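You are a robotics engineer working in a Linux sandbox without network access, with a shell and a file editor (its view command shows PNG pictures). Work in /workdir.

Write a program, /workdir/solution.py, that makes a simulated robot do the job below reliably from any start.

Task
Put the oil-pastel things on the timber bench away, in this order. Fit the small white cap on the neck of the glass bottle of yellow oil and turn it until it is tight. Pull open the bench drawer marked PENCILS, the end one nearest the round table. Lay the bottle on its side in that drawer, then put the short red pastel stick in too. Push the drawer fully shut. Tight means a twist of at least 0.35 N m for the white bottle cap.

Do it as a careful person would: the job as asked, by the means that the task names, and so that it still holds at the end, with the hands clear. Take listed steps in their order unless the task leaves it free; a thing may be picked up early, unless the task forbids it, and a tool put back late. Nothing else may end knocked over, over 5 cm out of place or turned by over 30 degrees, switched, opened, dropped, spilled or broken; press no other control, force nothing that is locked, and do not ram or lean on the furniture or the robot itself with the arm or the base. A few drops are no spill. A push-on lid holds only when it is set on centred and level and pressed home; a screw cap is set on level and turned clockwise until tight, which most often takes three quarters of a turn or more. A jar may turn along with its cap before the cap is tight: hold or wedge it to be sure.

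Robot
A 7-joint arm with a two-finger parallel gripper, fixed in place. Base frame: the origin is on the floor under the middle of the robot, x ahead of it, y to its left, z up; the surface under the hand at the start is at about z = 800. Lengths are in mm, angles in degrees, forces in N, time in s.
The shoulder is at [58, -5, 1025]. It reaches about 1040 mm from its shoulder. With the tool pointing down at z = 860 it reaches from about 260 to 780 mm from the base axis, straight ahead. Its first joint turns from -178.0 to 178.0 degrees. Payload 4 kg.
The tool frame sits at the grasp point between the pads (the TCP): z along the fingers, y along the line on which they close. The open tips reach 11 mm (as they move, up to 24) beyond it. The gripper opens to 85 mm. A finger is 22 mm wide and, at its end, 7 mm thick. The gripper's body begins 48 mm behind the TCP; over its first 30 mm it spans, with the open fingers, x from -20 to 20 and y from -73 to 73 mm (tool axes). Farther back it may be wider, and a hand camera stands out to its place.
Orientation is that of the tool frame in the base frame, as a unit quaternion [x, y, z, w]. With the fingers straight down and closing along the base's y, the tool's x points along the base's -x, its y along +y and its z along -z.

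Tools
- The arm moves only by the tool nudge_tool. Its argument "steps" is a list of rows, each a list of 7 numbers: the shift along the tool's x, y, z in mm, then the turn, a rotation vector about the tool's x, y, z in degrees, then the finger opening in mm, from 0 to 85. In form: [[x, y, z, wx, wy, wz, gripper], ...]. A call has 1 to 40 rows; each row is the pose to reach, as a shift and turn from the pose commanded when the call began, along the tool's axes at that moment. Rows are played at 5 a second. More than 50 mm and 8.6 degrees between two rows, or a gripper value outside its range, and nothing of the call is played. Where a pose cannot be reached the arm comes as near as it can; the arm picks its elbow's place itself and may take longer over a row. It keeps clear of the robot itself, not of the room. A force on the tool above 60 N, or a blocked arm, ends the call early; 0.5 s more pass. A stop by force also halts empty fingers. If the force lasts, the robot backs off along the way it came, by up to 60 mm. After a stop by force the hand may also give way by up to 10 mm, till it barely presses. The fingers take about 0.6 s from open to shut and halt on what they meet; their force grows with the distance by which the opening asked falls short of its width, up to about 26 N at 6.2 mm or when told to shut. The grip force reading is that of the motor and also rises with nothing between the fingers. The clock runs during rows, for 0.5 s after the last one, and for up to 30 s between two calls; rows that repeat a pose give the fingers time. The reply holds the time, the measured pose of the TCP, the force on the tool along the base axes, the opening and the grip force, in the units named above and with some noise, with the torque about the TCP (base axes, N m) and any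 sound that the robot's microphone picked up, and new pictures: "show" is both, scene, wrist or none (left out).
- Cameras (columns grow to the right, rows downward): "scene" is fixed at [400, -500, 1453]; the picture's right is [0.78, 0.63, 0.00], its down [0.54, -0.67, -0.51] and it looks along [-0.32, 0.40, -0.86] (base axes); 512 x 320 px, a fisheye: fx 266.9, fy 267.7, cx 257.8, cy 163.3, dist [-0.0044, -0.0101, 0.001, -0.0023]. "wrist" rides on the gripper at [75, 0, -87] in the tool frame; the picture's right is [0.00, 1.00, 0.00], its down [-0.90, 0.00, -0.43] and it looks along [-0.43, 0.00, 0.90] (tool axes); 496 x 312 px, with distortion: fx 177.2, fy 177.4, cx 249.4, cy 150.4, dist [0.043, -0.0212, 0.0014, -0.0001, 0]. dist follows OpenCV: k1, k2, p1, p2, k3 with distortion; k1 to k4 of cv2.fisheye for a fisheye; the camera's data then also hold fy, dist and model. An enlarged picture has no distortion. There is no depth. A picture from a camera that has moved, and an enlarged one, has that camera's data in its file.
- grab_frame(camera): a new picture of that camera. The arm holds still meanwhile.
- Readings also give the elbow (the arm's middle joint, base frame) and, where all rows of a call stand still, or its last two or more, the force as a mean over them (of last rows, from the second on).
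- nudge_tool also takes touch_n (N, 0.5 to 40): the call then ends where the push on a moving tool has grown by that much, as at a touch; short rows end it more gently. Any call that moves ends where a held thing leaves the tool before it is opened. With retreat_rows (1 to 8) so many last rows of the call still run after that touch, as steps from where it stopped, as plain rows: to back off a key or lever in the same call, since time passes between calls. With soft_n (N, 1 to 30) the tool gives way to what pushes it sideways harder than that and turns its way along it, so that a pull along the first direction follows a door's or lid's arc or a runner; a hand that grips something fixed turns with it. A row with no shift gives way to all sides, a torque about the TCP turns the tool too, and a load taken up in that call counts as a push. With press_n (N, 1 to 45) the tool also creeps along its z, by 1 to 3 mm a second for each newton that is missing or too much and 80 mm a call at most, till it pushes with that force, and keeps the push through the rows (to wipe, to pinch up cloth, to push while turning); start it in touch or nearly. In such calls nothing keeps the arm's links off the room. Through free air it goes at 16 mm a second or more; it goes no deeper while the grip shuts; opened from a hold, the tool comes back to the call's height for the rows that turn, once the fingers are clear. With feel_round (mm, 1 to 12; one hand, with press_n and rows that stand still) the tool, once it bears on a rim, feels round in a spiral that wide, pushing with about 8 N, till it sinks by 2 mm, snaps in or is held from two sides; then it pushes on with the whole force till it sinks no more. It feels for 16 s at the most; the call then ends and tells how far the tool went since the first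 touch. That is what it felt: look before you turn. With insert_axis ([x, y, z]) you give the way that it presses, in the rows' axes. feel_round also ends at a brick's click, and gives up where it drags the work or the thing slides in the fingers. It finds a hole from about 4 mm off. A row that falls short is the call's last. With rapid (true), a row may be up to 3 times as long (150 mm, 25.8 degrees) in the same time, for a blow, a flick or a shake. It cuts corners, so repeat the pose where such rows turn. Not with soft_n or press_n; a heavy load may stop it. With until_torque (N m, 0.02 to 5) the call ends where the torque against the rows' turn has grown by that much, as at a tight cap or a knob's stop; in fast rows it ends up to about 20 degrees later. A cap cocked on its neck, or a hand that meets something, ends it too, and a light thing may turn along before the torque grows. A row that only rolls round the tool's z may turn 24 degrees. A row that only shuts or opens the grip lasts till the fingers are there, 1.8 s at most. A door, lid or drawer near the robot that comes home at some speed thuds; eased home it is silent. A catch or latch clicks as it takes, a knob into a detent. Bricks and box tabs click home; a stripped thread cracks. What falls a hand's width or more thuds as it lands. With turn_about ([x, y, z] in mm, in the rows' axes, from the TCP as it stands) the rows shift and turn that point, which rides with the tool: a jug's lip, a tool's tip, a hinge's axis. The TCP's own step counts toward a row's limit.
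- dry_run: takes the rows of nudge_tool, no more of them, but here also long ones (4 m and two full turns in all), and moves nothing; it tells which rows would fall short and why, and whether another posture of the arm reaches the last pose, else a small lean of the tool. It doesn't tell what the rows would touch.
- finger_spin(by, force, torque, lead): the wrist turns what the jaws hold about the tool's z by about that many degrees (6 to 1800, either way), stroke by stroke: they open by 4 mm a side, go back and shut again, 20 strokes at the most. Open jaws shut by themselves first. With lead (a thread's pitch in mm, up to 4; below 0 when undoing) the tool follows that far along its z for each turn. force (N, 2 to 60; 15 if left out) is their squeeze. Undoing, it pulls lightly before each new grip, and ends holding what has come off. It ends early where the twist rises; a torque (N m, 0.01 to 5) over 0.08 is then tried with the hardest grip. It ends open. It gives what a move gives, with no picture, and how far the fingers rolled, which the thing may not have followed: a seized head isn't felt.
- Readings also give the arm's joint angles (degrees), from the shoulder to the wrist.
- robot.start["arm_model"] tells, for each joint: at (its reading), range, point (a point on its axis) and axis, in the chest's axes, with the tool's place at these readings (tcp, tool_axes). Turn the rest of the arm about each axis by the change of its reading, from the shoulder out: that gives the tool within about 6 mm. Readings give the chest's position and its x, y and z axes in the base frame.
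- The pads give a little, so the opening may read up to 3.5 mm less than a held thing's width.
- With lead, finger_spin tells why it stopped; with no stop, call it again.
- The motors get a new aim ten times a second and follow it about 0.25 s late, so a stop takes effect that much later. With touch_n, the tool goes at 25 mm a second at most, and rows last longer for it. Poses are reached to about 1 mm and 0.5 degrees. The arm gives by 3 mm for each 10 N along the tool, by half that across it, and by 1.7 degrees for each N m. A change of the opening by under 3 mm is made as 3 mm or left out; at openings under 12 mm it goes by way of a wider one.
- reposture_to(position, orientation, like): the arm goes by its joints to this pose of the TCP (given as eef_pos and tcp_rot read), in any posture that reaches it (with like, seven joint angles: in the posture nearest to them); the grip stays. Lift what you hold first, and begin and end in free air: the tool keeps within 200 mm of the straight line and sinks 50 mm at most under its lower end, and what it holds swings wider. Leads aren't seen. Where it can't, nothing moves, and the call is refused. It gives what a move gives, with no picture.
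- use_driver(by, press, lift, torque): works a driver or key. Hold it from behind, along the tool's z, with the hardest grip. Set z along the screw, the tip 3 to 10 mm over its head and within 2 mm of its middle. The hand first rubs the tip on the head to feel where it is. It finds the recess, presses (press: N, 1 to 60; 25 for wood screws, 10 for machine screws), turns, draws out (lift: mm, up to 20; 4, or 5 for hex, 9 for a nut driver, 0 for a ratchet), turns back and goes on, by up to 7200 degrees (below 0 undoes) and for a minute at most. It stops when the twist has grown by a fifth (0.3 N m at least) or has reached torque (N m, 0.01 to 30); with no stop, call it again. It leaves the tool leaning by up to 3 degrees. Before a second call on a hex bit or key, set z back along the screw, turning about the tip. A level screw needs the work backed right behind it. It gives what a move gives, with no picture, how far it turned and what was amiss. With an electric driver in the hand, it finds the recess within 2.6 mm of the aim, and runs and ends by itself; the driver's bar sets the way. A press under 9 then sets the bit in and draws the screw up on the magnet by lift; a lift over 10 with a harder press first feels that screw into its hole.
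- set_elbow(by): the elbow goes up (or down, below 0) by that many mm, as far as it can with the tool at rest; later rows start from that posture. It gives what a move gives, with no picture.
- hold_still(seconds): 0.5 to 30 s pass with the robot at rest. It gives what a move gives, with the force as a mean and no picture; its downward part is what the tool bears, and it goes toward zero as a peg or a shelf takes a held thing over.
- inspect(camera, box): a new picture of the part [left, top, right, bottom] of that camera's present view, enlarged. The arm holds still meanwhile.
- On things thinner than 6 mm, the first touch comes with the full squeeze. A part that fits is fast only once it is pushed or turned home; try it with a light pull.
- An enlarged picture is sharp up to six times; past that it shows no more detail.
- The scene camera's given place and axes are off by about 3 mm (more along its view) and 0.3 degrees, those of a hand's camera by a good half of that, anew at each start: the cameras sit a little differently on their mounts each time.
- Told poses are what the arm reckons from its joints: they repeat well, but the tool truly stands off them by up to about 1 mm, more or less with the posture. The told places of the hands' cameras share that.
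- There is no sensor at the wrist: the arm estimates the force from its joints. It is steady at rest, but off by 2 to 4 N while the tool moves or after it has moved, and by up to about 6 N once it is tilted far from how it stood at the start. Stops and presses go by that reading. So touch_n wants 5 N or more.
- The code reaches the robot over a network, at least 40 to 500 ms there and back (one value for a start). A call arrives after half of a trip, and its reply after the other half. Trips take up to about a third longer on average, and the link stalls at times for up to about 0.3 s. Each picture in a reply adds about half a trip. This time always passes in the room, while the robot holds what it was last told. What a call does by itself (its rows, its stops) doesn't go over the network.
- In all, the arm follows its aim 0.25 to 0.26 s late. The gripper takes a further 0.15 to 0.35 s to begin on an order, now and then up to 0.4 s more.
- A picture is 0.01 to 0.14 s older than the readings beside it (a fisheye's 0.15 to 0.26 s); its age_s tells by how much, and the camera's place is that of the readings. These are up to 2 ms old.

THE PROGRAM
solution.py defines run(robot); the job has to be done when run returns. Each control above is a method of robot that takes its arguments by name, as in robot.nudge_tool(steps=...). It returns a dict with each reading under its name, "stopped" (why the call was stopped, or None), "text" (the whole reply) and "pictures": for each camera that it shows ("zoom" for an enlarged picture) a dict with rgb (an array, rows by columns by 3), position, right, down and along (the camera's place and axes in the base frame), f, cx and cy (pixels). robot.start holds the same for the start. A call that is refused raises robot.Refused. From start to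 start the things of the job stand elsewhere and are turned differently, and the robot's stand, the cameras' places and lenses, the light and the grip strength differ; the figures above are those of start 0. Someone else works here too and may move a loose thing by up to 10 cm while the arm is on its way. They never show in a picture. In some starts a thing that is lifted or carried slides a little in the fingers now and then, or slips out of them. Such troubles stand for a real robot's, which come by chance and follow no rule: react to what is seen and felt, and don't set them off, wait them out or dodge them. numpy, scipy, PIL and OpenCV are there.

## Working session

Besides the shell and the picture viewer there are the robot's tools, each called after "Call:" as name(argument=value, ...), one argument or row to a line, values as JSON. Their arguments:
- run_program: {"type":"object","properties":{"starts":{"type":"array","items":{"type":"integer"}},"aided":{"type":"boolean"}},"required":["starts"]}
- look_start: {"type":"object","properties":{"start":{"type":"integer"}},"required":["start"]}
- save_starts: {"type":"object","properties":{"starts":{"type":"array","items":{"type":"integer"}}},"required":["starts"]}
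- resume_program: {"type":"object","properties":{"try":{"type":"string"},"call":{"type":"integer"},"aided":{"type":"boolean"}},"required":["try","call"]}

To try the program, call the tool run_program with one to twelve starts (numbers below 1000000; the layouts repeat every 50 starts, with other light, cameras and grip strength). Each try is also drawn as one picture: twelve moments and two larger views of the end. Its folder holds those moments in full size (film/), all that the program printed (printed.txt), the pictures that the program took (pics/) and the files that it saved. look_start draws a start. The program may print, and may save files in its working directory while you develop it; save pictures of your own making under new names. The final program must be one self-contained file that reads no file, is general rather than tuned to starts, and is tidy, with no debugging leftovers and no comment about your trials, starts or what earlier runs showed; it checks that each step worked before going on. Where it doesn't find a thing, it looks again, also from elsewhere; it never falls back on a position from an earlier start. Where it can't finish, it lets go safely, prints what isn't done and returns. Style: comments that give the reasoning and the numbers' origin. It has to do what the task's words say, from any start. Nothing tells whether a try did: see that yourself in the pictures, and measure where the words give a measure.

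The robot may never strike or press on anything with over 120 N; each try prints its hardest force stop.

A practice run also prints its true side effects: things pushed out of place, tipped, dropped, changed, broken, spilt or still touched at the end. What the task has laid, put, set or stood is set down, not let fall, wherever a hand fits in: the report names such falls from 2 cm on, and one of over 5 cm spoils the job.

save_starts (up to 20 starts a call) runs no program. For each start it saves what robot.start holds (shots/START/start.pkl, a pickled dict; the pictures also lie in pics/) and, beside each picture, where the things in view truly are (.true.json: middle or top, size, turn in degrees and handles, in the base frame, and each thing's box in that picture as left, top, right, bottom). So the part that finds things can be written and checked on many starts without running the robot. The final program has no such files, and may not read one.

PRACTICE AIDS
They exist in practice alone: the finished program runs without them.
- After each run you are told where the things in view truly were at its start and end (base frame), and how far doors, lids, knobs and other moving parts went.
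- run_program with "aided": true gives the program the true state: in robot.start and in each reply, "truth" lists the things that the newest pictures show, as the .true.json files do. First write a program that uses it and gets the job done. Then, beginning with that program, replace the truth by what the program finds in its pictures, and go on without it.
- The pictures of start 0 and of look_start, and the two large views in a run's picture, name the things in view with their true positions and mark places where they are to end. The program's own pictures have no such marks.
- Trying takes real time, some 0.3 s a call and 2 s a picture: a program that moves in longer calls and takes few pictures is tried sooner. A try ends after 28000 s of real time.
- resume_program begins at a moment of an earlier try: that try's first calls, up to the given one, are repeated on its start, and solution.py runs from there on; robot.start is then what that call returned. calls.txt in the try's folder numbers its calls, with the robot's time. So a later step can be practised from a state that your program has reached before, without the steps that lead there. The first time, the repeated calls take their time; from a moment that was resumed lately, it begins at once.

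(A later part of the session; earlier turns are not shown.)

```bash
cd /workdir; cat dev/parts/a_head.py dev/parts/b_plan.py dev/parts/c0_thing.py
```

```text
"""Cap the oil bottle, then put it and the red pastel away in the PENCILS drawer.

Everything is found with the wrist camera, because the scene camera need not
show the bench at all.  Lengths are in mm, angles in degrees, forces in N.
Poses are 4 x 4 matrices in the base frame.
"""
import itertools
from collections import namedtuple

import cv2
import numpy as np
from scipy.spatial.transform import Rotation

# The furniture, measured in wrist pictures.  Bench frame: origin on the floor
# under the top's front corner at the round table's end (the left one for who
# faces the drawers), x into the bench, y to the left.
BENCH_Z = 800.0
BENCH_LENGTH, BENCH_DEPTH = 1700.0, 850.0
CLUTTER_X, CLUTTER_Y = 325.0, -468.0      # canvases and paints fill the top behind and right of this
DRAWER_Y = -283.0                 # middle of the end drawer, the PENCILS one
HANDLE_X, HANDLE_Z, HANDLE_WIDTH = -25.0, 690.0, 10.0
FRONT_X, FRONT_THICKNESS, FRONT_HALF_WIDTH = 13.0, 20.0, 164.0
DRAWER_HALF_WIDTH, DRAWER_FLOOR_Z, DRAWER_TOP_Z = 141.0, 638.0, 756.0

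# The things, measured likewise; heights count from their foot.
CAP_RADIUS, CAP_HEIGHT = 17.0, 22.0
BOTTLE_RADIUS, BOTTLE_HEIGHT = 29.0, 143.0
CAPPED_HEIGHT = 147.0
BOTTLE_GRIP_HEIGHT = 62.0         # about its centre of mass, so it hangs level
PASTEL_LENGTH, PASTEL_WIDTH = 64.0, 12.0

UP = np.array([0.0, 0.0, 1.0])


class Stuck(Exception):
    """A step can't be finished."""


class Slipped(Exception):
    """What was carried has left the fingers, or turned in them."""


# ---------------------------------------------------------------- geometry

def unit(vector):
    return vector / np.linalg.norm(vector, axis=-1, keepdims=True)


def level(heading):
    """The horizontal unit vector with that heading."""
    angle = np.radians(heading)
    return np.array([np.cos(angle), np.sin(angle), 0.0])


def heading_of(vector):
    return np.degrees(np.arctan2(vector[1], vector[0]))


def wrapped(angle, period=360.0):
    return (angle + period / 2) % period - period / 2


def at_height(point, z):
    return np.array([point[0], point[1], z], float)


def apart(a, b):
    """Horizontal distance."""
    return np.hypot(a[0] - b[0], a[1] - b[1])


def turn(axis, angle):
    return Rotation.from_euler(axis, angle, degrees=True).as_matrix()


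def make_pose(position, rotation):
    pose = np.eye(4)
    pose[:3, :3], pose[:3, 3] = rotation, position
    return pose


def tool_pose(position, heading, pitch, roll=0.0):
    """The fingers point along heading, pitch below the horizontal.  Without
    roll they close horizontally and the camera rides on top."""
    z = level(heading) * np.cos(np.radians(pitch)) - UP * np.sin(np.radians(pitch))
    y = level(heading - 90)
    return make_pose(position, np.column_stack([np.cross(y, z), y, z]) @ turn("z", roll))


def placed(pose, position):
    return make_pose(position, pose[:3, :3])


def shifted(pose, offset):
    return placed(pose, pose[:3, 3] + offset)


def raised_to(pose, z):
    return placed(pose, at_height(pose[:3, 3], z))


def backed(pose, distance):
    return shifted(pose, -distance * pose[:3, 2])


def rolled(pose, angle):
    return make_pose(pose[:3, 3], pose[:3, :3] @ turn("z", angle))


def to_base(frame, points):
    return np.asarray(points, float) @ frame[:3, :3].T + frame[:3, 3]


def to_local(frame, points):
    return (np.asarray(points, float) - frame[:3, 3]) @ frame[:3, :3]


# Obstacles are functions that give each point's distance from them.

def box(frame, low, high):
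    middle, half = np.add(high, low) / 2, np.subtract(high, low) / 2

    def distance(points):
        beyond = np.abs(to_local(frame, points) - middle) - half
        return np.linalg.norm(np.maximum(beyond, 0), axis=-1) + np.minimum(beyond.max(axis=-1), 0)
    return distance


def rod(start, end, radius):
    start, span = np.asarray(start, float), np.subtract(end, start)

    def distance(points):
        part = np.clip((points - start) @ span / (span @ span), 0, 1)
        return np.linalg.norm(points - start - part[..., None] * span, axis=-1) - radius
    return distance


def distance_from(obstacles, points):
    return np.min([obstacle(points) for obstacle in obstacles], axis=0)


# ---------------------------------------------------------------- planning

# The robot's own stand, measured in pictures.  The arm doesn't avoid it by
# itself, and the plate is as high as the drawer.
PLATE = box(np.eye(4), (-88, -132, 700), (162, 215, 740))
STAND = [PLATE,
         rod((0, 0, 0), (0, 0, 700), 75),                 # pedestal
         rod((-55, 165, 740), (-55, 165, 1500), 25),      # camera mast
         rod((-50, 165, 1545), (-10, 150, 1545), 65)]     # its head

WRIST_BEHIND_TCP = 309.5          # from robot.start["arm_model"]
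WRIST_REACH = (255.0, 727.0)      # from the shoulder, with the elbow 4+ deg off its ends

# Spheres that cover the hand, but for the finger tips, which are meant to come
# close to things: x, y, z in the tool frame, radius, and y's share of the opening.
HAND = np.array([(0, 0, -250, 48, 0), (0, 0, -200, 46, 0), (0, 0, -155, 44, 0), (0, 0, -112, 42, 0),
                 (0, 0, -76, 30, 0), (80, 0, -98, 22, 0), (55, 0, -120, 20, 0)]      # .. camera, bracket
                + [(x, side * y, z, radius, side * share) for side in (-1, 1) for x, y, z, radius, share in
                   ((56, 28, -160, 26, 0), (0, 41, -72, 22, 0.125), (0, 18, -40, 17, 0.425), (0, 4, -10, 12, 0.5))])

# A chain of poses joined by straight moves, and the fingers' widest opening on it.
Plan = namedtuple("Plan", "poses opening cost note", defaults=(0.0, None))


class Planner:
    """The arm's kinematics, and the choice of a way and a posture for a move."""

    def __init__(self, start):
        model = start["arm_model"]
        chest = make_pose(start["chest position"], np.array(start["chest axes"]).T)
        self.zero = np.array(model["at"])
        self.low, self.high = np.array(model["range"], float).T
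        self.points = to_base(chest, model["point"])
        self.axes = unit(np.array(model["axis"]) @ chest[:3, :3].T)
        self.tool = chest @ make_pose(model["tcp"], np.array(model["tool_axes"]).T)
        self.shoulder = at_height(self.points[0], self.points[1][2])
        self.column = rod(at_height(self.shoulder, 740), self.shoulder, 65)

    def forward(self, joints):
        """Tool poses, and the joints' points and axes, for many postures at once."""
        angles = np.radians(joints - self.zero)[..., None, None]
        moved = np.tile(np.eye(4), (len(joints), 1, 1))
        points, axes = np.empty((2, len(joints), 7, 3))
        for j, (point, axis) in enumerate(zip(self.points, self.axes)):
            rotation = moved[:, :3, :3]
            points[:, j], axes[:, j] = rotation @ point + moved[:, :3, 3], rotation @ axis
            skew = np.cross(np.eye(3), axis)
            rotation = rotation @ (np.eye(3) + np.sin(angles[:, j]) * skew
                                   + (1 - np.cos(angles[:, j])) * (skew @ skew))
            moved[:, :3, :3], moved[:, :3, 3] = rotation, points[:, j] - rotation @ point
        return moved @ self.tool, points, axes

    def solve(self, targets, joints, rounds):
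        """Least-motion inverse kinematics, which is how the arm itself follows
        rows.  Gives the joints and the error left (1 degree counts as 5 mm)."""
        lever = 300.0
        for left in range(rounds, -1, -1):
            poses, points, axes = self.forward(joints)
            twist = Rotation.from_matrix(targets[:, :3, :3] @ poses[:, :3, :3].transpose(0, 2, 1))
            error = np.hstack([targets[:, :3, 3] - poses[:, :3, 3], lever * twist.as_rotvec()])
            if left == 0 or np.abs(error).max() < 0.3:
                return joints, np.linalg.norm(error, axis=1)
            rates = np.concatenate([np.cross(axes, poses[:, None, :3, 3] - points), lever * axes], axis=2)
            damped = rates.transpose(0, 2, 1) @ rates + 100 * np.eye(6)
            step = np.degrees(rates @ np.linalg.solve(damped, error[..., None]))[..., 0]
            joints = joints + step * np.minimum(1, 25 / (np.abs(step).max(axis=1, keepdims=True) + 1e-9))

    def hand_clearance(self, poses, obstacles, opening):
        local = HAND[:, :3] + np.multiply.outer(opening, np.outer(HAND[:, 4], (0, 1, 0)))
        centres = local @ np.swapaxes(poses[..., :3, :3], -1, -2) + poses[..., None, :3, 3]
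        return (distance_from(obstacles + STAND + [self.column], centres) - HAND[:, 3]).min(axis=-1)

    def clearance(self, joints, obstacles, opening):
        """The least gap that the arm leaves.  Its links, some 45 mm in radius,
        count as thicker because their place is only predicted."""
        poses, points, _ = self.forward(joints)
        shoulder, elbow, wrist = points[:, 1, None], points[:, 3, None], points[:, 5, None]
        upper = shoulder + np.linspace(0.3, 1, 8)[:, None] * (elbow - shoulder)
        fore = elbow + np.linspace(0.2, 1, 5)[:, None] * (wrist - elbow)
        links = distance_from(obstacles + STAND, np.concatenate([upper, fore], axis=1)).min(axis=1)
        links = np.minimum(links, self.column(fore).min(axis=1))
        return np.minimum(links - 72, self.hand_clearance(poses, obstacles, opening))

    def joint_room(self, joints):
        return np.minimum(joints - self.low, self.high - joints).min(axis=-1)

    def within_reach(self, poses):
        wrists = poses[..., :3, 3] - WRIST_BEHIND_TCP * poses[..., :3, 2]
        reach = np.linalg.norm(wrists - self.shoulder, axis=-1)
        return (reach > WRIST_REACH[0]) & (reach < WRIST_REACH[1])

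    def sift(self, plans, obstacles):
        """The plans, cheapest first, that pass a quick test of their single poses, the arm's links aside."""
        if not plans:
            return []
        poses, openings = np.array([plan.poses for plan in plans]), np.array([[plan.opening] for plan in plans])
        fit = self.within_reach(poses) & (self.hand_clearance(poses, obstacles, openings) > 4)
        return sorted(itertools.compress(plans, fit.all(axis=1)), key=lambda plan: plan.cost)

    def postures(self, targets):
        """Postures for each pose: seven places of the elbow, the wrist bent either way."""
        swings = np.tile([0.0, -15, 15, -32, 32, -50, 50], len(targets))
        owner = np.repeat(np.arange(len(targets)), 7)
        wrists = targets[owner, :3, 3] - WRIST_BEHIND_TCP * targets[owner, :3, 2] - self.shoulder
        seeds = np.tile([0.0, 45, 0, 80, 0, 60, 0], (len(owner), 1))
        seeds[:, 0], seeds[:, 2] = heading_of(wrists.T) + swings, 2 * swings
        joints, error = self.solve(targets[owner], seeds, 40)
        flipped = joints * [1, 1, 1, 1, 1, -1, 1] + [0, 0, 0, 0, 180, 0, 180]
        joints = wrapped(np.vstack([joints, flipped]))
        good = (np.tile(error, 2) < 1) & (self.joint_room(joints) > 3)
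        return joints[good], np.tile(owner, 2)[good]

    def choose(self, plans, obstacles, now):
        """The best of some plans and the posture to begin it in, or None.

        Each plan is played through from each posture, and is rated by the least
        room that it leaves to obstacles and to the joints' ends.
        """
        plans = self.sift(plans, obstacles)
        for first in range(0, min(len(plans), 800), 100):
            batch = plans[first:first + 100]
            chains, openings, costs = (np.array(column) for column in zip(*(plan[:3] for plan in batch)))
            starts, owner = self.postures(chains[:, 0])
            room = self.play(chains[owner], starts, obstacles, openings[owner])
            if (room > 0).any():
                effort = 0.02 * np.abs(starts - now).max(axis=1) + 0.04 * np.abs(starts[:, 2])
                best = np.argmax(np.where(room > 0, room - effort - costs[owner], -np.inf))
                return batch[owner[best]], starts[best]
        return None

    def play(self, chains, joints, obstacles, openings):
        """The least room along each chain, up to 25; 0 where it can't be followed."""
        room, joints = np.full(len(chains), 25.0), joints.copy()
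        for leg in range(chains.shape[1] - 1):
            begin, end = chains[:, leg], chains[:, leg + 1]
            shift = end[:, :3, 3] - begin[:, :3, 3]
            twist = Rotation.from_matrix(end[:, :3, :3] @ begin[:, :3, :3].transpose(0, 2, 1)).as_rotvec()
            steps = 1 + int(max(np.linalg.norm(shift, axis=1).max(initial=0) / 35,
                                np.degrees(np.linalg.norm(twist, axis=1).max(initial=0)) / 12))
            for part in np.linspace(0, 1, steps + 1)[1:]:
                live = np.flatnonzero(room > 0)
                if not len(live):
                    return room
                targets = begin[live]
                targets[:, :3, 3] += part * shift[live]
                targets[:, :3, :3] = Rotation.from_rotvec(part * twist[live]).as_matrix() @ targets[:, :3, :3]
                reached, error = self.solve(targets, joints[live], 4)
                here = np.minimum(self.clearance(reached, obstacles, openings[live]) - 3,
                                  2 * (self.joint_room(reached) - 5))
                # A leap of the joints means a singular posture on the way.
                smooth = (error < 2) & (np.abs(reached - joints[live]).max(axis=1) < 35)
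                room[live], joints[live] = np.where(smooth, np.minimum(room[live], here), 0), reached
        return room

    def route(self, now, goal, obstacles, opening):
        """Postures to pass from now to goal: straight if that is clear, else by one more."""
        need = min(15, self.clearance(np.array([now, goal]), obstacles, opening).min() - 3)

        def clear(a, b):
            steps = np.linspace(a, b, 2 + int(np.abs(b - a).max() / 4))
            return self.clearance(steps, obstacles, opening).min() >= need
        if clear(now, goal):
            return [goal]
        random = np.random.default_rng(0)
        spread = random.normal(size=(600, 7)) * random.uniform(5, 50, size=(600, 1))
        vias = np.clip((now + goal) / 2 + spread, self.low + 8, self.high - 8)
        vias = vias[self.clearance(vias, obstacles, opening) > need + 10]
        for via in sorted(vias, key=lambda q: np.linalg.norm(q - now) + np.linalg.norm(q - goal)):
            if clear(now, via) and clear(via, goal):
                return [via, goal]
        raise Stuck("the arm has no clear way")


# ---------------------------------------------------------------- moving

class Hand:
    """The robot's calls, in terms of base-frame poses."""

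    def __init__(self, robot):
        self.robot = robot
        self.planner = Planner(robot.start)
        self.reading = robot.start
        self.opening = 85.0
        self.trail = []               # while something is carried: the poses since it was taken

    @property
    def pose(self):
        return make_pose(self.reading["eef_pos"], Rotation.from_quat(self.reading["tcp_rot"]).as_matrix())

    @property
    def position(self):
        return np.array(self.reading["eef_pos"])

    @property
    def joints(self):
        return np.array(self.reading["joint angles"])

    @property
    def width(self):
        return self.reading["grip_width"]

    def play(self, rows, **options):
        """Play rows of shift and turn; tells whether they ran to their end."""
        steps = [[*map(float, row), float(self.opening)] for row in rows]
        width = self.width
        self.reading = self.robot.nudge_tool(steps=steps, **options)
        if self.trail and (self.width < width - 5 or "left the tool" in str(self.reading["stopped"])):
            raise Slipped()
        return not self.reading["stopped"]

    def row_to(self, target):
        relative = np.linalg.inv(self.pose) @ target
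        return np.r_[relative[:3, 3], Rotation.from_matrix(relative[:3, :3]).as_rotvec(degrees=True)]

    def move(self, target, speed=200.0, spin=40.0, **options):
        """Go straight to a pose, easing in and out; speeds are the peaks, per second."""
        whole = self.row_to(target)
        # Rows come 5 a second; a cosine ramp peaks at pi / 2 times its mean speed.
        count = 1 + int(5 * np.pi / 2 * max(np.linalg.norm(whole[:3]) / speed, np.linalg.norm(whole[3:]) / spin))
        if count > 40:
            halfway = self.pose @ make_pose(whole[:3] / 2, Rotation.from_rotvec(whole[3:] / 2, degrees=True).as_matrix())
            return self.move(halfway, speed, spin, **options) and self.move(target, speed, spin, **options)
        return self.play(np.outer((1 - np.cos(np.pi * np.arange(1, count + 1) / count)) / 2, whole), **options)

    def go(self, *targets, within=4.0, **options):
        """Moves through free air, which have to arrive.  A move ends some 1 mm off,
        differently each time, and more after a push; then it is made again."""
        for target in targets:
            for _ in range(4):
                # An arm that sags under a new load may pass for blocked, so it goes on once more, by touch.
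                if not self.move(target, **options) and not self.move(target, 60, touch_n=15):
                    raise Stuck("the arm was stopped on its way")
                miss = np.linalg.norm(self.position - target[:3, 3])
                if miss < within:
                    break
            if miss > 12:
                raise Stuck("the arm didn't get where it was sent")
            if self.trail:
                self.trail.append(target)

    def settle(self, target):
        self.go(target, within=0.9)

    def press(self, force, rows=6):
        self.play(np.zeros((rows, 6)), press_n=force)

    def turn_step(self, angle, shift=(0, 0, 0), rows=5, **options):
        """Roll a little with the fingers pointing down, and shift early on the way.
        Gives the horizontal force on the hand, x and y, and the torque against the roll."""
        parts = np.arange(1, rows + 1) / rows
        self.play(np.hstack([np.outer(np.minimum(1, 2 * parts), shift @ self.pose[:3, :3]),
                             np.outer(parts, (0, 0, angle))]), **options)
        return np.r_[self.reading["force"][:2], self.reading["moment"][2]]

    def twist(self, angle, speed, **options):
        """Roll about the fingers, clockwise as seen from behind them."""
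        count = int(np.ceil(5 * abs(angle) / speed))
        return self.play(np.outer(np.arange(1, count + 1) / count, [0, 0, 0, 0, 0, angle]), **options)

    def feel(self, target, force=6.0, speed=20.0):
        """Creep toward a pose; tells whether something was touched on the way."""
        whole = self.row_to(target)
        count = min(40, 1 + int(5 * np.linalg.norm(whole[:3]) / speed))
        return not self.play(np.outer(np.arange(1, count + 1) / count, whole), touch_n=force)

    def grip(self, opening):
        """Open or shut the fingers and wait for them; gives their width."""
        self.opening, self.trail = opening, []
        self.play(np.zeros((3, 6)))
        return self.width

    def travel(self, goal, obstacles):
        """Go by the joints to a posture."""
        for posture in self.planner.route(self.joints, goal, obstacles, self.opening):
            self.reposture(posture)

    def reposture(self, goal, splits=4):
        """The robot picks another, unchecked way when the tool would stray far
        from the straight line or sink, so such moves are made in halves."""
        if np.abs(goal - self.joints).max() < 1:
            return
        poses = self.planner.forward(np.linspace(self.joints, goal, 15))[0]
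        path = poses[:, :3, 3]
        strays = np.linalg.norm(path - np.linspace(path[0], path[-1], 15), axis=1).max() > 140
        sinks = path[:, 2].min() < min(path[0, 2], path[-1, 2]) - 35
        if not (strays or sinks) or not splits:
            try:
                self.reading = self.robot.reposture_to(
                    position=path[-1].tolist(), like=goal.tolist(),
                    orientation=Rotation.from_matrix(poses[-1, :3, :3]).as_quat().tolist())
            except self.robot.Refused:
                if not splits:
                    raise Stuck("the arm found no way to its next posture")
            else:
                if self.reading["stopped"]:
                    raise Stuck("the arm was stopped on its way")
                return
        self.reposture((self.joints + goal) / 2, splits - 1)
        self.reposture(goal, splits - 1)


# ---------------------------------------------------------------- seeing

CAMERA_IN_TOOL = np.array([75.0, 0.0, -87.0])


class Thing(namedtuple("Thing", "name middle heading lying capped", defaults=(0.0, False, False))):
    """A loose thing; the heading of one that lies is that from its foot to its top."""

    @property
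    def radius(self):
        return {"cap": CAP_RADIUS, "bottle": BOTTLE_RADIUS, "pastel": PASTEL_WIDTH / 2}[self.name]

    @property
    def length(self):
        bottle = CAPPED_HEIGHT if self.capped else BOTTLE_HEIGHT
        return {"cap": CAP_HEIGHT, "bottle": bottle, "pastel": PASTEL_LENGTH}[self.name]

    @property
    def floor(self):
        """The height of what it rests on."""
        return self.middle[2] - (self.radius if self.lying else self.length / 2)

    @property
    def on_top(self):
        """On the bench, not in the drawer."""
        return self.middle[2] > BENCH_Z

    @property
    def footprint(self):
        return max(self.length / 2, self.radius) if self.lying else self.radius

    def ends(self):
        """The ends of a rod of the thing's radius that about covers it."""
        half = max(self.length / 2 - self.radius / 2, 1) * (level(self.heading) if self.lying else UP)
        return self.middle - half, self.middle + half

    def resting_on(self, floor):
        return self._replace(middle=self.middle + (floor - self.floor) * UP)

    def shift_by(self, shifts):
        """Its middles and headings after rows of x, y and a third number: how far
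        it rises if it stands, and how far its end swings if it lies."""
        return (self.middle + shifts * (1, 1, not self.lying),
                self.heading + np.degrees(shifts[..., 2] / self.footprint) * self.lying)

    def shifted(self, shift):
        middle, heading = self.shift_by(shift)
        return self._replace(middle=middle, heading=heading)

    def turn_to(self, other):
        if not self.lying:
            return 0.0
        return wrapped(other.heading - self.heading, 180 if self.name == "pastel" else 360)

    def change_to(self, other):
        """How far it has moved at the most, to lie as the other does."""
        if other.lying != self.lying:
            return np.inf
        return np.linalg.norm(other.middle - self.middle) + np.radians(abs(self.turn_to(other))) * self.footprint

    def carry_along(self, pose, other):
        """A pose that is to the other as the given one is to this."""
        rotation = turn("z", self.turn_to(other))
        return make_pose(other.middle + rotation @ (pose[:3, 3] - self.middle), rotation @ pose[:3, :3])
```

```bash
cd /workdir; cat dev/parts/d_job.py
```

```text
# ---------------------------------------------------------------- the job

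HOVER_Z = 1020.0                  # the finger tips pass 40 mm over the bottle
CAP_CARRY_Z = 995.0               # the held cap's rim passes 25 mm over the neck
BOTTLE_CARRY_Z = 896.0            # its foot swings 30 mm over the bench as it is tipped
NEAREST_SPOT = 480.0              # from the shoulder
UPRIGHT_REACH = {"bottle": 660.0, "cap": 700.0, "pastel": 700.0}      # with the hand upright over it
PULL = (190.0, 270.0)             # less leaves no room for bottle and hand, more isn't needed
HALFWAY = 100.0                   # from here on the hand may stand steeply over the handle
HANDLE_OPENING = 36.0
FINGER_TIP, FINGER_HALF_WIDTH = 24.0, 11.0
STANDOFF = {"cap": 70.0, "pastel": 70.0, "bottle": 100.0}
# Points of the bench frame to look at, and from how far round to the side.
VIEWPOINTS = [(250, -280, 0), (420, -230, 25), (160, -480, -25), (130, -130, -40), (300, -300, 50)]

# Nothing but friction keeps the bottle from turning along with its cap: the
# wrist torque shows 0.0116 N m for each newton on its foot, 4 of them its own.
# So 44 N on the cap hold it up to 0.55 N m, and beyond that it slips, which
# spares the thread.  The pads can't pass that much on; the palm can.
TIGHT = 0.35
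RUN_DOWN_PRESS, TIGHTEN_PRESS = 10.0, 44.0
RUN_DOWN_TURN = 270.0             # the cap seats about 245 degrees after it is set on
PALM = 49.0                       # behind the TCP
NECK_PLAY = 1.5                   # how far off the neck's axis the cap still goes on


def pinch_pose(thing, heading, pitch, roll=0.0):
    """A grasp of a low thing: the lowest corner of the shut fingers ends
    2.5 mm over what the thing lies on, beside the thing's middle."""
    sin, cos = np.sin(np.radians(pitch)), np.cos(np.radians(pitch))
    position = at_height(thing.middle, thing.floor + 2.5 + FINGER_TIP * sin + FINGER_HALF_WIDTH * cos)
    return tool_pose(position - FINGER_HALF_WIDTH * cos * level(heading), heading, pitch, roll)


class Job:
    def __init__(self, robot):
        self.hand = Hand(robot)
        self.planner = self.hand.planner
        self.eyes = Eyes(self.hand)
        self.bench = None             # the bench frame, once it is found
        self.things = {}              # where each was last seen
        self.pulled = 0.0             # how far the drawer is out
        self.capped = False
        self.setbacks = 0             # tries at the present step that didn't work
        self.random = np.random.default_rng(0)

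    # ---- what is where

    @property
    def inward(self):
        """The heading in which the drawer shuts."""
        return heading_of(self.bench[:3, 0])

    def reach(self, point):
        return apart(point, self.planner.shoulder)

    def bearing(self, point):
        return heading_of(point - self.planner.shoulder)

    def handle(self, pulled):
        return to_base(self.bench, (HANDLE_X - pulled, DRAWER_Y, HANDLE_Z))

    def drawer_parts(self, pulled):
        frame = self.bench @ make_pose((-pulled, DRAWER_Y, 0), np.eye(3))
        inner, low = FRONT_X + FRONT_THICKNESS, DRAWER_FLOOR_Z - 10
        return [box(frame, (FRONT_X, -FRONT_HALF_WIDTH, low), (inner, FRONT_HALF_WIDTH, DRAWER_TOP_Z)),
                box(frame, (inner, -DRAWER_HALF_WIDTH - 14, low), (400, -DRAWER_HALF_WIDTH, 745)),
                box(frame, (inner, DRAWER_HALF_WIDTH, low), (400, DRAWER_HALF_WIDTH + 14, 745))]

    def obstacles(self, but=None, drawer=True):
        """The furniture, and all loose things but the one that is handled."""
        found = [box(self.bench, (0, -BENCH_LENGTH, 0), (BENCH_DEPTH, 0, BENCH_Z)),
                 box(self.bench, (CLUTTER_X, -BENCH_LENGTH, 0), (BENCH_DEPTH, CLUTTER_Y, 820)),      # canvases
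                 box(self.bench, (530, -BENCH_LENGTH, 0), (BENCH_DEPTH, -460, 880)),     # boards
                 box(self.bench, (480, -BENCH_LENGTH, 0), (BENCH_DEPTH, -950, 1080)),    # paint bottles
                 box(self.bench, (-100, 230, 0), (2000, 2000, 900))]                     # chairs, round table
        if drawer and self.pulled > 0:
            found += self.drawer_parts(self.pulled)
        for name, thing in self.things.items():
            if name != but and (drawer or thing.on_top):
                found.append(rod(*thing.ends(), thing.radius + (8 if name == "bottle" else 0)))
        return found

    def travel(self, posture):
        """Change posture high over the bench, where it doesn't matter what was moved on it."""
        if self.bench is None:
            below = box(np.eye(4), (-2000, -2000, 0), (2000, 2000, 900))
            obstacles = [below]
        else:
            obstacles = self.obstacles() + [box(self.bench, (0, -BENCH_LENGTH, 0), (BENCH_DEPTH, 0, 975))]
        self.hand.travel(posture, obstacles)

    def hover(self, pose, z=HOVER_Z):
        """A pose high over another, drawn toward the robot as far as the arm needs."""
        pose = raised_to(pose, max(z, pose[2, 3]))
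        wrist = backed(pose, WRIST_BEHIND_TCP)[:3, 3] - self.planner.shoulder
        excess = np.hypot(*wrist[:2]) - np.sqrt(max((WRIST_REACH[1] - 25) ** 2 - wrist[2] ** 2, 0))
        return shifted(pose, -max(excess, 0) * level(heading_of(wrist)))

    def way_in(self, grasp, standoff):
        near = backed(grasp, standoff)
        return [self.hover(near), near, grasp]

    def way_out(self, pose, standoff):
        return self.way_in(pose, standoff)[::-1]

    def choose(self, plans, but=None, drawer=True):
        """The more setbacks there were, the less it keeps to the same plan."""
        plans = [plan._replace(cost=plan.cost + self.random.uniform(0, 5 * self.setbacks)) for plan in plans]
        return self.planner.choose(plans, self.obstacles(but, drawer), self.hand.joints)

    def repeat(self, step):
        """Try a step until it tells that it is done."""
        self.setbacks = 0
        for _ in range(12):
            try:
                if step():
                    return
            except Slipped:
                self.let_go()
        raise Stuck("a step kept going wrong")

    # ---- looking

    def find_bench(self):
        """Look round from above, since the robot may stand at any side of the corner;
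        then check the edges from over the top, where nothing but the ground lies beyond them."""
        views = []
        side = 1 if self.bearing(self.hand.position) > 0 else -1
        for bearings, height in (((60, 0, -60), 1200), ((-90, -30, 30, 90), 1280), ((120, 45, -45, -120), 1130)):
            for bearing in side * np.array(bearings):
                position = at_height(self.planner.shoulder + 460 * level(bearing), height)
                choice = self.planner.choose([Plan([tool_pose(position, bearing, 56)] * 2, 85.0)], [], self.hand.joints)
                if choice:
                    self.travel(choice[1])
                    views.append(self.eyes.view())
            self.bench = rough_bench(views)
            if self.bench is not None:
                self.bench, _ = fit_bench(views, self.bench)
                for x, y, swing in VIEWPOINTS[0], VIEWPOINTS[3]:
                    if self.look_from_above(to_base(self.bench, (x, y, BENCH_Z)), swing):
                        bench, score = fit_bench([self.eyes.view()], self.bench)
                        if score > 0.45:          # true edges score 0.6 to 0.8
                            self.bench = bench
                            return
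            self.bench = None
        raise Stuck("the bench wasn't found")

    def look_from_above(self, target, side, height=480.0):
        """Put the camera over the near side of a point, with that point well above the fingers in its picture."""
        plans = []
        for slant, swing in itertools.product((20, 28, 36, 44, 12), (0, -15, 15)):
            heading = self.bearing(target) + side + swing
            # The camera looks 25.5 degrees under the fingers' line; the point is to lie 14 over its axis.
            pose = tool_pose(np.zeros(3), heading, 90 - slant + 14 - 25.5)
            camera = target + height * (UP - np.tan(np.radians(slant)) * level(heading))
            pose = placed(pose, camera - pose[:3, :3] @ CAMERA_IN_TOOL)
            plans.append(Plan([pose] * 2, 85.0, 0.3 * abs(slant - 20) + 0.2 * abs(swing)))
        choice = self.choose(plans)
        if choice:
            self.travel(choice[1])
        return bool(choice)

    def guesses(self, name):
        """How and where a thing may lie.  One that slipped may have fallen over, or into the drawer."""
        usual = Thing(name, np.zeros(3), lying=name == "pastel", capped=self.capped)
        top = to_base(self.bench, [(x, y, BENCH_Z) for x in range(4, 640, 4) for y in range(-800, -3, 4)
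                                   if x < CLUTTER_X + 20 or y > CLUTTER_Y - 20])
        found = [(usual.resting_on(BENCH_Z), top)]
        if self.pulled > 0:
            lying = usual._replace(lying=True)
            found.append((lying.resting_on(DRAWER_FLOOR_Z), self.drawer_spots(lying.radius, 60)))
            if not usual.lying:
                found.append((lying.resting_on(BENCH_Z), top[::3]))
        return found

    def need(self, *names):
        """Search for those of the things whose place isn't known: from one
        viewpoint after another, first in whole pictures, then part by part."""
        viewpoints = list(VIEWPOINTS)
        if self.pulled > 0:
            viewpoints.insert(1, (-self.pulled / 2, DRAWER_Y, 0))
        for enlarged, (x, y, side) in itertools.product((False, True), viewpoints):
            target = to_base(self.bench, (x, y, BENCH_Z))
            if set(names) - set(self.things) and self.look_from_above(target, side):
                for centre in disc(target, 150, 150) if enlarged else [target]:
                    view = self.eyes.zoom(centre, 250) if enlarged else self.eyes.view()
                    for name in sorted(set(names) - set(self.things)):
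                        thing = self.eyes.find(view, self.guesses(name))
                        if thing:
                            self.things[name] = thing
        if set(names) - set(self.things):
            raise Stuck("not found: " + ", ".join(sorted(set(names) - set(self.things))))

    def look_again(self, name, supposed):
        """See a thing anew from where the hand is; gives how far it is from where it was supposed."""
        seen = self.eyes.find_again(self.things.pop(name))
        if seen is None:
            return np.inf
        self.things[name] = seen
        return supposed.change_to(seen)

    # ---- picking up and setting down

    def pick(self, name, choice, width):
        """Play a plan's first three poses and take hold of the thing.

        It is looked at again on the way, since someone may have moved it.  Gives it
        as it lay, or None, with the hand back up, if that didn't work.  From then on
        its place counts as unknown, so that it is searched for should it slip.
        """
        plan, posture = choice
        high, near, grasp = plan.poses[:3]
        planned = self.things[name]
        self.travel(posture)
        self.hand.grip(plan.opening)
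        if self.look_again(name, planned) > 25:
            self.setbacks += name not in self.things
            return None
        near = planned.carry_along(near, self.things[name])
        self.hand.go(near)
        if self.look_again(name, planned) < 30:
            grasp = planned.carry_along(grasp, self.things[name])
            near = backed(grasp, STANDOFF[name])
            self.hand.go(near, backed(grasp, 0.55 * STANDOFF[name]), speed=100)
            if self.look_again(name, self.things[name]) < 8 and not self.hand.feel(grasp, speed=25):
                self.hand.settle(grasp)
                if abs(self.hand.grip(0) - width) < 5:
                    self.hand.trail = [self.hand.pose]
                    return self.things.pop(name)
                self.hand.grip(plan.opening)
        self.hand.go(near, high)
        self.setbacks += 1
        return None

    def set_down(self, pose, opening):
        """Lower what is held until it bears, also if it slid in the fingers, and let go.
        A touch that comes early may be a flicker of the force reading, and is tried again."""
        for _ in range(2):
            if not self.hand.feel(shifted(pose, -12 * UP), speed=12):
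                raise Stuck("nothing was felt under the held thing")
            if self.hand.position[2] < pose[2, 3] + 5:
                break
        self.hand.grip(opening)

    def let_go(self):
        """Take what is still carried back the way it came and set it down; then clear off."""
        opening = min(85, self.hand.width + 26)
        if self.hand.trail and self.hand.width > 5:
            taken, *way = self.hand.trail
            self.hand.go(*way[::-1], speed=120)
            self.set_down(taken, opening)
        self.hand.grip(opening)
        self.hand.go(*self.way_out(self.hand.pose, 40)[1:], speed=120)

    def free_spots(self, name):
        """Some places on the bench, with their costs, that the upright hand reaches: away
        from the edges and the other things, and not in the hand's way to those."""
        grid = [(x, y, BENCH_Z) for x in range(50, 460, 15) for y in range(-640, -49, 15) if x < 260 or y > -400]
        spots = to_base(self.bench, grid)
        reach = np.linalg.norm((spots - self.planner.shoulder)[:, :2], axis=1)
        fit = (reach > NEAREST_SPOT) & (reach < UPRIGHT_REACH[name] - 12)
        costs = (0.04 * np.abs(reach - 585) + 0.015 * np.linalg.norm(spots - self.things[name].middle, axis=1)
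                 + 0.12 * np.maximum(0, 100 - np.abs(grid)[:, :2].min(axis=1)))
        for other in self.things.values():
            if other.name != name and other.on_top:
                foot = at_height(other.middle, BENCH_Z)
                gap = np.linalg.norm(spots - foot, axis=1)
                fit &= gap > 95
                costs += 0.1 * np.maximum(0, 170 - gap)
                if name == "bottle" and other.name == "cap" and self.reach(foot) > UPRIGHT_REACH["cap"]:
                    costs += 0.15 * np.maximum(0, 200 - rod(at_height(self.planner.shoulder, BENCH_Z), foot, 0)(spots))
        chosen = []
        while fit.any() and len(chosen) < 10:
            best = np.argmin(np.where(fit, costs, np.inf))
            chosen.append((costs[best], spots[best]))
            fit &= np.linalg.norm(spots - spots[best], axis=1) > 40
        return chosen

    def bring_near(self, name):
        """Move a thing to where the upright hand reaches it; tells whether there was a way.
        It is carried just over the bench, and higher only where something lies between."""
        thing = self.things[name]
        others = [other for other in self.things.values() if other.name != name and other.on_top]
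        plans, grasps = [], self.grasps(name)
        for cost, spot in self.free_spots(name):
            track = rod(at_height(thing.middle, BENCH_Z), spot + 0.1 * UP, thing.footprint + 12)
< truncated lines 290-400 >
...       """Lower the cap, which is held at that point of the tool frame, onto the neck; tells
        whether it went on.  Where it lands on the rim it is lifted and tried at the likeliest
        place that is left: sliding it about would tip the bottle."""
        upright = tool_pose(np.zeros(3), heading_of(self.hand.pose[:3, 0]), 90)
        bottle = self.things["bottle"]
        above = at_height(bottle.middle, BENCH_Z + BOTTLE_HEIGHT + CAP_HEIGHT / 2 + 12)
        self.hand.go(placed(upright, above - upright[:3, :3] @ held))
        places = disc(np.zeros(3), 6, 0.5)
        fits = 1 / (1 + np.exp(4 * (np.linalg.norm(places[:, None] - places, axis=-1) - NECK_PLAY)))
        chance = (1 + np.sum(places ** 2, axis=1) / 4) ** -2.5
        for _ in range(10):
            cap, mouth = self.eyes.cap_and_neck(Thing("cap", to_base(self.hand.pose, held)), bottle)
            if cap is None or mouth is None:
                break
            held = to_local(self.hand.pose, cap)
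            on_rim = mouth + CAP_HEIGHT / 2 * UP - upright[:3, :3] @ held
            aim = placed(upright, on_rim + places[np.argmax(fits @ chance)])
            self.hand.settle(shifted(aim, 5 * UP))
            touched = self.hand.feel(shifted(aim, -24 * UP), speed=12)
            landed = self.hand.position - on_rim
            if touched and landed[2] < -9:        # it sinks by 15 mm onto the thread
                self.hand.trail = []
                return True
            chance *= 1 - 0.9 * fits[np.argmin(np.linalg.norm(places - at_height(landed, 0), axis=1))]
            self.hand.go(raised_to(self.hand.pose, on_rim[2] + 9))
        return False

    def run_cap_down(self, stroke):
        """Turn the cap between the pads till it seats; the bottle then turns along."""
        left = RUN_DOWN_TURN
        while True:
            self.hand.press(RUN_DOWN_PRESS)
            self.hand.twist(min(stroke, left), 45, press_n=RUN_DOWN_PRESS)
            self.hand.press(1, rows=8)
            pose = self.hand.pose
            self.hand.grip(85)
            left -= stroke
            if left <= 0:
                return
            self.hand.twist(-stroke, 70)
            self.hand.settle(rolled(pose, -stroke))
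            self.hand.grip(0)

    def tighten_cap(self):
        """Press the palm on the cap and turn; gives the torque that was reached."""
        pose = self.hand.pose
        on_cap = tool_pose(at_height(pose[:3, 3], BENCH_Z + CAPPED_HEIGHT - PALM), heading_of(pose[:3, 0]), 90)
        self.hand.go(rolled(shifted(on_cap, 18 * UP), -65), speed=80)
        # The force readings have an offset, so the same steps are made in free air first.
        idle = np.mean([self.hand.turn_step(4) for _ in range(4)], axis=0)
        self.hand.settle(placed(self.hand.pose, on_cap[:3, 3] + 12 * UP))
        if not self.hand.feel(shifted(self.hand.pose, -22 * UP), speed=15):
            raise Stuck("the cap wasn't felt on the bottle")
        # The arm sags outward as it presses, which would lever the bottle onto its
        # rim.  Giving way by 0.4 mm a newton takes that push off again.
        load, given, torques = idle, np.zeros(3), []
        for force, angle in [(16, 0), (24, 0), (32, 0), (39, 0), (TIGHTEN_PRESS, 0)] + [(TIGHTEN_PRESS, 4)] * 9:
            way = 0.4 * at_height(load - idle, 0)
            load = self.hand.turn_step(angle, way, press_n=force)
            given += way
            torques.append(load[2] - idle[2])
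        self.hand.turn_step(0, -given, rows=14, press_n=1)
        self.hand.go(placed(self.hand.pose, on_cap[:3, 3] + 30 * UP), speed=60)
        return np.mean(torques[-5:])

    # ---- steps 2 and 5: the drawer

    def handle_choice(self, now, then):
        """A way to take the bar, between a finger above and one below it, and to
        slide the drawer from one opening to another."""
        out = -self.bench[:3, 0]
        grasps = []
        for pitch, swing, roll in itertools.product((20, 30, 40, 50, 60, 68), (0, -15, 15, -30, 30), (-90, 90)):
            grasp = tool_pose(self.handle(now), self.inward, pitch, roll)
            # The bar lies in the pads' plane however the hand swings about its closing line.
            # It is held 11 mm from the tips, which so stay clear of the drawer's front.
            grasp = backed(make_pose(grasp[:3, 3], grasp[:3, :3] @ turn("y", swing)), 11)
            grasps.append(Plan([grasp], HANDLE_OPENING, 0.12 * abs(swing) + 0.15 * abs(pitch - 35)))
        plans = [plan._replace(poses=self.way_in(plan.poses[0], 60)
                               + self.way_out(shifted(plan.poses[0], (then - now) * out), 60), note=then)
                 for plan in self.planner.sift(grasps, self.drawer_parts(now))]
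        return self.choose(plans, drawer=False)

    def longest_pull(self):
        """How far the drawer can come out, clear of the robot's own plate, and be shut again."""
        edge = np.linspace((FRONT_X, DRAWER_Y - FRONT_HALF_WIDTH, 720), (FRONT_X, DRAWER_Y + FRONT_HALF_WIDTH, 720), 34)
        for pull in np.arange(PULL[1], PULL[0] - 1, -10):
            if (PLATE(to_base(self.bench, edge - (pull, 0, 0))).min() > 18
                    and self.handle_choice(HALFWAY, pull) and self.handle_choice(pull + 5, HALFWAY)):
                return pull
        raise Stuck("there is no room to open the drawer")

    def see_handle(self):
        """Gives the handle's place, or None.  While the drawer is untouched this near
        look corrects the bench frame; later it tells how far the drawer is out."""
        seen = self.eyes.find_handle(self.bench, self.handle(self.pulled))
        if seen is not None and self.pulled == 0:
            self.bench = shifted(self.bench, at_height(seen - self.handle(0), 0))
        elif seen is not None:
            self.pulled = (self.handle(0) - seen) @ self.bench[:3, 0]
        return seen

    def take_handle(self, goal):
        """Grip the handle so as to slide the drawer to the goal or, where no one grip
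        does for all the way, to halfway.  Gives that opening, or None if it didn't work."""
        choice = self.handle_choice(self.pulled, goal)
        if choice is None and abs(self.pulled - HALFWAY) > 30:
            choice = self.handle_choice(self.pulled, HALFWAY)
        if choice is None:
            raise Stuck("the drawer's handle is out of reach")
        plan, posture = choice
        high, near, grasp = plan.poses[:3]
        expected = self.handle(self.pulled)
        self.travel(posture)
        self.hand.opening = HANDLE_OPENING
        self.hand.go(near)
        seen = self.see_handle()
        if seen is not None and apart(seen, expected) < 30:
            grasp = shifted(grasp, seen - expected)
            self.hand.go(backed(grasp, 40))
            if not self.hand.feel(grasp, speed=25) and abs(self.hand.grip(0) - HANDLE_WIDTH) < 5:
                return plan.note
            self.hand.grip(HANDLE_OPENING)
        self.hand.go(near, high)
        self.setbacks += 1
        return None

    def slide_drawer(self, goal):
        """Slide the drawer toward an opening, and look where it ends; tells whether it came up against a stop."""
        stop = self.take_handle(goal)
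        if stop is None:
            return False
        inward, begin = self.bench[:3, 0], self.hand.pose
        end = shifted(begin, (self.pulled - stop) * inward)
        # The hand gives way to the runners.  The last bit home is eased, until the stop is felt.
        self.hand.move(end if stop > 0 else shifted(end, -15 * inward), speed=100, soft_n=10)
        home = stop == 0 and self.hand.feel(shifted(end, 12 * inward), force=12, speed=12)
        self.pulled += (begin[:3, 3] - self.hand.position) @ inward
        self.hand.grip(HANDLE_OPENING)
        _, near, high = self.way_out(self.hand.pose, 60)
        self.hand.go(near)
        self.see_handle()
        self.hand.go(high)
        return home

    def open_drawer(self):
        pull = self.longest_pull()
        self.slide_drawer(pull)
        return self.pulled > pull - 15

    def shut_drawer(self):
        # Two looks at the handle from different sides may differ by some 6 mm.
        return self.slide_drawer(0.0) and self.pulled < 8

    # ---- steps 3 and 4: into the drawer

    def drawer_spots(self, margin, count=7):
        """Points on the floor of the drawer's open part."""
        front = FRONT_X + FRONT_THICKNESS - self.pulled
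        grid = itertools.product(np.linspace(front + margin, -margin, count),
                                 DRAWER_Y + np.linspace(margin - DRAWER_HALF_WIDTH, DRAWER_HALF_WIDTH - margin, count + 2),
                                 [DRAWER_FLOOR_Z])
        return to_base(self.bench, list(grid))

    def laying_poses(self, lean):
        """Tool poses that have the bottle lying in the drawer, if the fingers lean that much toward its foot."""
        walls = self.obstacles("bottle")
        found = []
        for spot, swing in itertools.product(self.drawer_spots(48), range(0, 360, 30)):
            heading = self.inward + swing
            middle = spot + BOTTLE_RADIUS * UP
            axis = middle + np.outer((29 - BOTTLE_GRIP_HEIGHT, 45, CAPPED_HEIGHT - BOTTLE_GRIP_HEIGHT - 17), level(heading))
            # The foot's rim stands out 12 mm more than a ball would.
            gap = (distance_from(walls, axis) - (BOTTLE_RADIUS + 6, BOTTLE_RADIUS, CAP_RADIUS + 7)).min()
            if gap > 10:
                # Along the drawer it doesn't roll when that is shut; at one side it leaves room for the pastel.
                aside = abs(to_local(self.bench, middle)[1] - DRAWER_Y)
                cost = 0.1 * abs(wrapped(swing, 180)) + 0.5 * max(0, 25 - gap) + 0.1 * abs(aside - 60)
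                pose = backed(tool_pose(middle, heading, 90 + lean), 3)
                found.append(Plan([pose, raised_to(pose, BOTTLE_CARRY_Z)], 85.0, cost, heading))
        return self.planner.sift(found, walls)

    def bottle_plans(self):
        plans, lays = [], {}
        for grasp in self.grasps("bottle"):
            begin = grasp.poses[0]
            heading = heading_of(begin[:3, 1]) + 90
            pitch = round(np.degrees(np.arctan2(-begin[2, 2], begin[:3, 2] @ level(heading))))
            tip = 0 if self.things["bottle"].lying else 90
            if pitch not in lays:
                lays[pitch] = self.laying_poses(pitch + tip - 90)[:30]
            for lay in lays[pitch]:
                end, over = lay.poses
                lifted = raised_to(begin, BOTTLE_CARRY_Z)
                short = wrapped(lay.note - heading)
                for change in (short, short - np.copysign(360, short)):
                    if abs(change) < 215:
                        turning = [tool_pose(lifted[:3, 3] + part * (over[:3, 3] - lifted[:3, 3]),
                                             heading + part ** 2 * change, pitch + tip * np.sin(np.pi / 2 * part))
                                   for part in (0.25, 0.5, 0.75)]
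                        poses = self.way_in(begin, STANDOFF["bottle"]) + [lifted, *turning, over, end, over, self.hover(over)]
                        plans.append(Plan(poses, 85.0, grasp.cost + lay.cost + 0.02 * abs(change), lay.note))
        return plans

    def lay_bottle(self):
        """It is in once it has borne on the drawer's floor, still held at its full width."""
        self.need("bottle")
        if not self.things["bottle"].on_top:
            return True
        choice = self.choose(self.bottle_plans(), but="bottle")
        if choice is None:
            self.rearrange("bottle", "pastel")
            return False
        if not self.pick("bottle", choice, 2 * BOTTLE_RADIUS):
            return False
        *way, end, over, high = choice[0].poses[3:]
        self.hand.go(*way, shifted(end, 20 * UP), within=8)
        self.set_down(end, 85)
        heading = choice[0].note
        middle = backed(end, -3)[:3, 3] + (CAPPED_HEIGHT / 2 - BOTTLE_GRIP_HEIGHT) * level(heading)
        laid = Thing("bottle", middle, heading, lying=True, capped=True)
        self.hand.go(shifted(end, 110 * UP), speed=100)
        # It may roll a little, and the pastel is to go beside it.
        self.things["bottle"] = self.eyes.find_again(laid) or laid
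        self.hand.go(over, high)
        return True

    def pastel_plans(self):
        pastel = self.things["pastel"]
        obstacles = self.obstacles("pastel")
        plans = []
        for pitch in (90, 75, 60):
            ends = []
            for spot, heading in itertools.product(self.drawer_spots(45), self.inward + np.arange(0, 360, 30)):
                lying = pastel._replace(middle=spot + PASTEL_WIDTH / 2 * UP, heading=heading)
                gap = distance_from(obstacles, np.linspace(*lying.ends(), 5)).min()
                if gap > 28:
                    pose = pinch_pose(lying, heading, pitch)
                    ends.append(Plan([pose, raised_to(pose, 870)], 42.0, 0.2 * max(0, 60 - gap), lying))
            ends = self.planner.sift(ends, obstacles)
            for heading, end in itertools.product((pastel.heading, pastel.heading + 180), ends[:80]):
                grasp = pinch_pose(pastel, heading, pitch)
                over = raised_to(end.poses[0], 870)
                poses = self.way_in(grasp, STANDOFF["pastel"]) + [raised_to(grasp, 860), over, end.poses[0], over, self.hover(over)]
                change = abs(wrapped(end.note.heading - heading))
                plans.append(Plan(poses, 42.0, end.cost + 0.2 * (90 - pitch) + 0.02 * change, end.note))
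        return plans

    def put_pastel(self):
        self.need("pastel")
        if not self.things["pastel"].on_top:
            return True
        choice = self.choose(self.pastel_plans(), but="pastel")
        if choice is None:
            self.rearrange("pastel")
            return False
        if not self.pick("pastel", choice, PASTEL_WIDTH):
            return False
        *way, end, over, high = choice[0].poses[3:]
        self.hand.go(*way, shifted(end, 15 * UP))
        self.set_down(end, 35)
        self.hand.go(shifted(end, 70 * UP))
        self.things["pastel"] = choice[0].note
        seen = self.look_again("pastel", choice[0].note) < 60
        self.hand.go(over, high)
        return seen


def run(robot):
    job = Job(robot)
    steps = [("capping the bottle", job.cap_bottle), ("opening the drawer", job.open_drawer),
             ("laying the bottle in the drawer", job.lay_bottle), ("putting the pastel in", job.put_pastel),
             ("shutting the drawer", job.shut_drawer)]
    try:
        job.find_bench()
        while steps:
            job.repeat(steps[0][1])
            steps.pop(0)
    except (Stuck, robot.Refused) as trouble:
        print(f"Stopped: {trouble}. Not done: {', '.join(name for name, _ in steps)}.")
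        try:
            job.let_go()
        except (Stuck, Slipped, robot.Refused):
            print("The hand couldn't be taken clear.")
```

```bash
cd /workdir; sed -n 280,405p dev/parts/d_job.py
```

```text
        return chosen

    def bring_near(self, name):
        """Move a thing to where the upright hand reaches it; tells whether there was a way.
        It is carried just over the bench, and higher only where something lies between."""
        thing = self.things[name]
        others = [other for other in self.things.values() if other.name != name and other.on_top]
        plans, grasps = [], self.grasps(name)
        for cost, spot in self.free_spots(name):
            track = rod(at_height(thing.middle, BENCH_Z), spot + 0.1 * UP, thing.footprint + 12)
            crossed = [other for other in others if track(at_height(other.middle, BENCH_Z)) < other.footprint]
            if any(other.name == "bottle" for other in crossed):
                continue
            lift = 36.0 if crossed else 14.0
            for grasp, swing in itertools.product(grasps, (0, -30, 30)):
                begin = grasp.poses[0]
                rotation = turn("z", wrapped(self.bearing(spot) - self.bearing(thing.middle)) + swing)
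                end = make_pose(spot + rotation @ (begin[:3, 3] - at_height(thing.middle, BENCH_Z)), rotation @ begin[:3, :3])
                poses = (self.way_in(begin, STANDOFF[name]) + [shifted(begin, lift * UP), shifted(end, lift * UP)]
                         + self.way_out(end, STANDOFF[name]))
                plans.append(Plan(poses, grasp.opening, cost + grasp.cost + 0.05 * abs(swing) + 0.5 * lift, (grasp.note, spot)))
        choice = self.choose(plans, but=name)
        if choice is None:
            return False
        width, spot = choice[0].note
        if self.pick(name, choice, width):
            begin, lifted, over, end, back, high = choice[0].poses[2:]
            self.hand.go(raised_to(self.hand.pose, lifted[2, 3]), speed=60)
            self.hand.go(over, speed=110, spin=25)
            self.set_down(end, choice[0].opening)
            self.things[name] = thing._replace(middle=at_height(spot, thing.middle[2]),
                                               heading=thing.heading + heading_of(end[:3, 1]) - heading_of(begin[:3, 1]))
            self.hand.go(back, speed=120)
            self.hand.go(high)
        return True

    def rearrange(self, *names):
        """Move the first of these things that can be moved."""
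        if not any(self.bring_near(name) for name in names if name in self.things):
            raise Stuck(f"the {names[0]} is out of reach")

    def grasps(self, name):
        """Ways to take a thing, each a plan of one pose with the width of a good hold."""
        thing = self.things[name]
        bearing = self.bearing(thing.middle)
        found = []
        if name == "bottle" and thing.lying:
            middle = thing.middle + (BOTTLE_GRIP_HEIGHT - thing.length / 2) * level(thing.heading)
            for lean in (0, 15, -15, 29, -29, 45, -45):
                pose = backed(tool_pose(middle, thing.heading, 90 + lean), 3)
                found.append(Plan([pose], 85.0, 0.1 * abs(lean), 2 * BOTTLE_RADIUS))
        elif name == "bottle":
            # From the side, so that a quarter turn lays it down with the hand above it.
            for pitch, swing in itertools.product((15, 22, 29), range(-75, 76, 15)):
                middle = at_height(thing.middle, thing.floor + BOTTLE_GRIP_HEIGHT)
                pose = backed(tool_pose(middle, bearing + swing, pitch), 3)
                found.append(Plan([pose], 85.0, 0.06 * abs(swing) + 0.2 * abs(pitch - 22), 2 * BOTTLE_RADIUS))
        elif name == "cap":
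            for pitch, swing in itertools.product((80, 70, 60, 50, 40, 30), range(-90, 91, 30)):
                found.append(Plan([pinch_pose(thing, bearing + swing, pitch)], 60.0,
                                  0.15 * (90 - pitch) + 0.03 * abs(swing), 2 * CAP_RADIUS))
        else:
            for pitch, quarter in itertools.product((80, 70, 60, 50, 40, 32, 25, 20), (0, 90, 180, 270)):
                by_ends = quarter % 180 > 0
                # Fingers that close on the stick turn it straight, so they may come askew.
                for skew in (0, -8, 8) if by_ends else (0, -15, 15, -30, 30, -45, 45):
                    heading = thing.heading + quarter + skew
                    swing = abs(wrapped(heading - bearing))
                    if swing < 100:
                        found.append(Plan([pinch_pose(thing, heading, pitch)], 85.0 if by_ends else 42 + 0.8 * abs(skew),
                                          0.15 * (90 - pitch) + 0.02 * swing + 0.25 * abs(skew) + 6 * by_ends,
                                          PASTEL_LENGTH if by_ends else PASTEL_WIDTH))
        return self.planner.sift(found, self.obstacles(name))

    # ---- step 1: the cap

    def fit_for_capping(self, bottle):
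        x, y, _ = to_local(self.bench, bottle.middle)
        return NEAREST_SPOT - 40 < self.reach(bottle.middle) < UPRIGHT_REACH["bottle"] and x > 40 and y < -40

    def capping_plans(self):
        cap, bottle = self.things["cap"], self.things["bottle"]
        plans = []
        for roll, more in itertools.product(range(-180, 180, 20), (0, -60, -120)):
            grasp = pinch_pose(cap, self.bearing(cap.middle), 90, roll)
            over = placed(rolled(grasp, more), at_height(bottle.middle, CAP_CARRY_Z))
            poses = self.way_in(grasp, STANDOFF["cap"]) + [backed(grasp, 40), self.hover(grasp, CAP_CARRY_Z), over]
            for stroke in (180, 300):
                turns = [rolled(over, stroke * part / 3) for part in (1, 2, 3)]
                plans.append(Plan(poses + turns, 60.0, 0.02 * abs(more) + 0.04 * (300 - stroke), stroke))
        return plans

    def cap_bottle(self):
        self.need("bottle", "cap", "pastel")
        if not self.fit_for_capping(self.things["bottle"]):
            self.rearrange("bottle", "cap", "pastel")
            return False
        choice = self.choose(self.capping_plans(), but="cap")
        if choice is None:
            self.rearrange("cap", "bottle")
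            return False
        cap = self.pick("cap", choice, 2 * CAP_RADIUS)
        if not cap:
            return False
        held = to_local(self.hand.pose, cap.middle)
        self.hand.go(*choice[0].poses[3:6])
        if self.look_again("bottle", self.things["bottle"]) > 25 or not self.set_cap_on(held):
            self.let_go()
            self.things["cap"] = cap
            self.setbacks += 1
            return False
        self.run_cap_down(choice[0].note)
        if not any(self.tighten_cap() >= TIGHT for _ in range(4)):
            raise Stuck("the cap didn't get tight")
        self.capped = True
        self.things["bottle"] = self.things["bottle"]._replace(capped=True)
        self.hand.go(raised_to(self.hand.pose, CAP_CARRY_Z), self.hover(self.hand.pose))
        return True

    def set_cap_on(self, held):
        """Lower the cap, which is held at that point of the tool frame, onto the neck; tells
        whether it went on.  Where it lands on the rim it is lifted and tried at the likeliest
        place that is left: sliding it about would tip the bottle."""
        upright = tool_pose(np.zeros(3), heading_of(self.hand.pose[:3, 0]), 90)
        bottle = self.things["bottle"]
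        above = at_height(bottle.middle, BENCH_Z + BOTTLE_HEIGHT + CAP_HEIGHT / 2 + 12)
```

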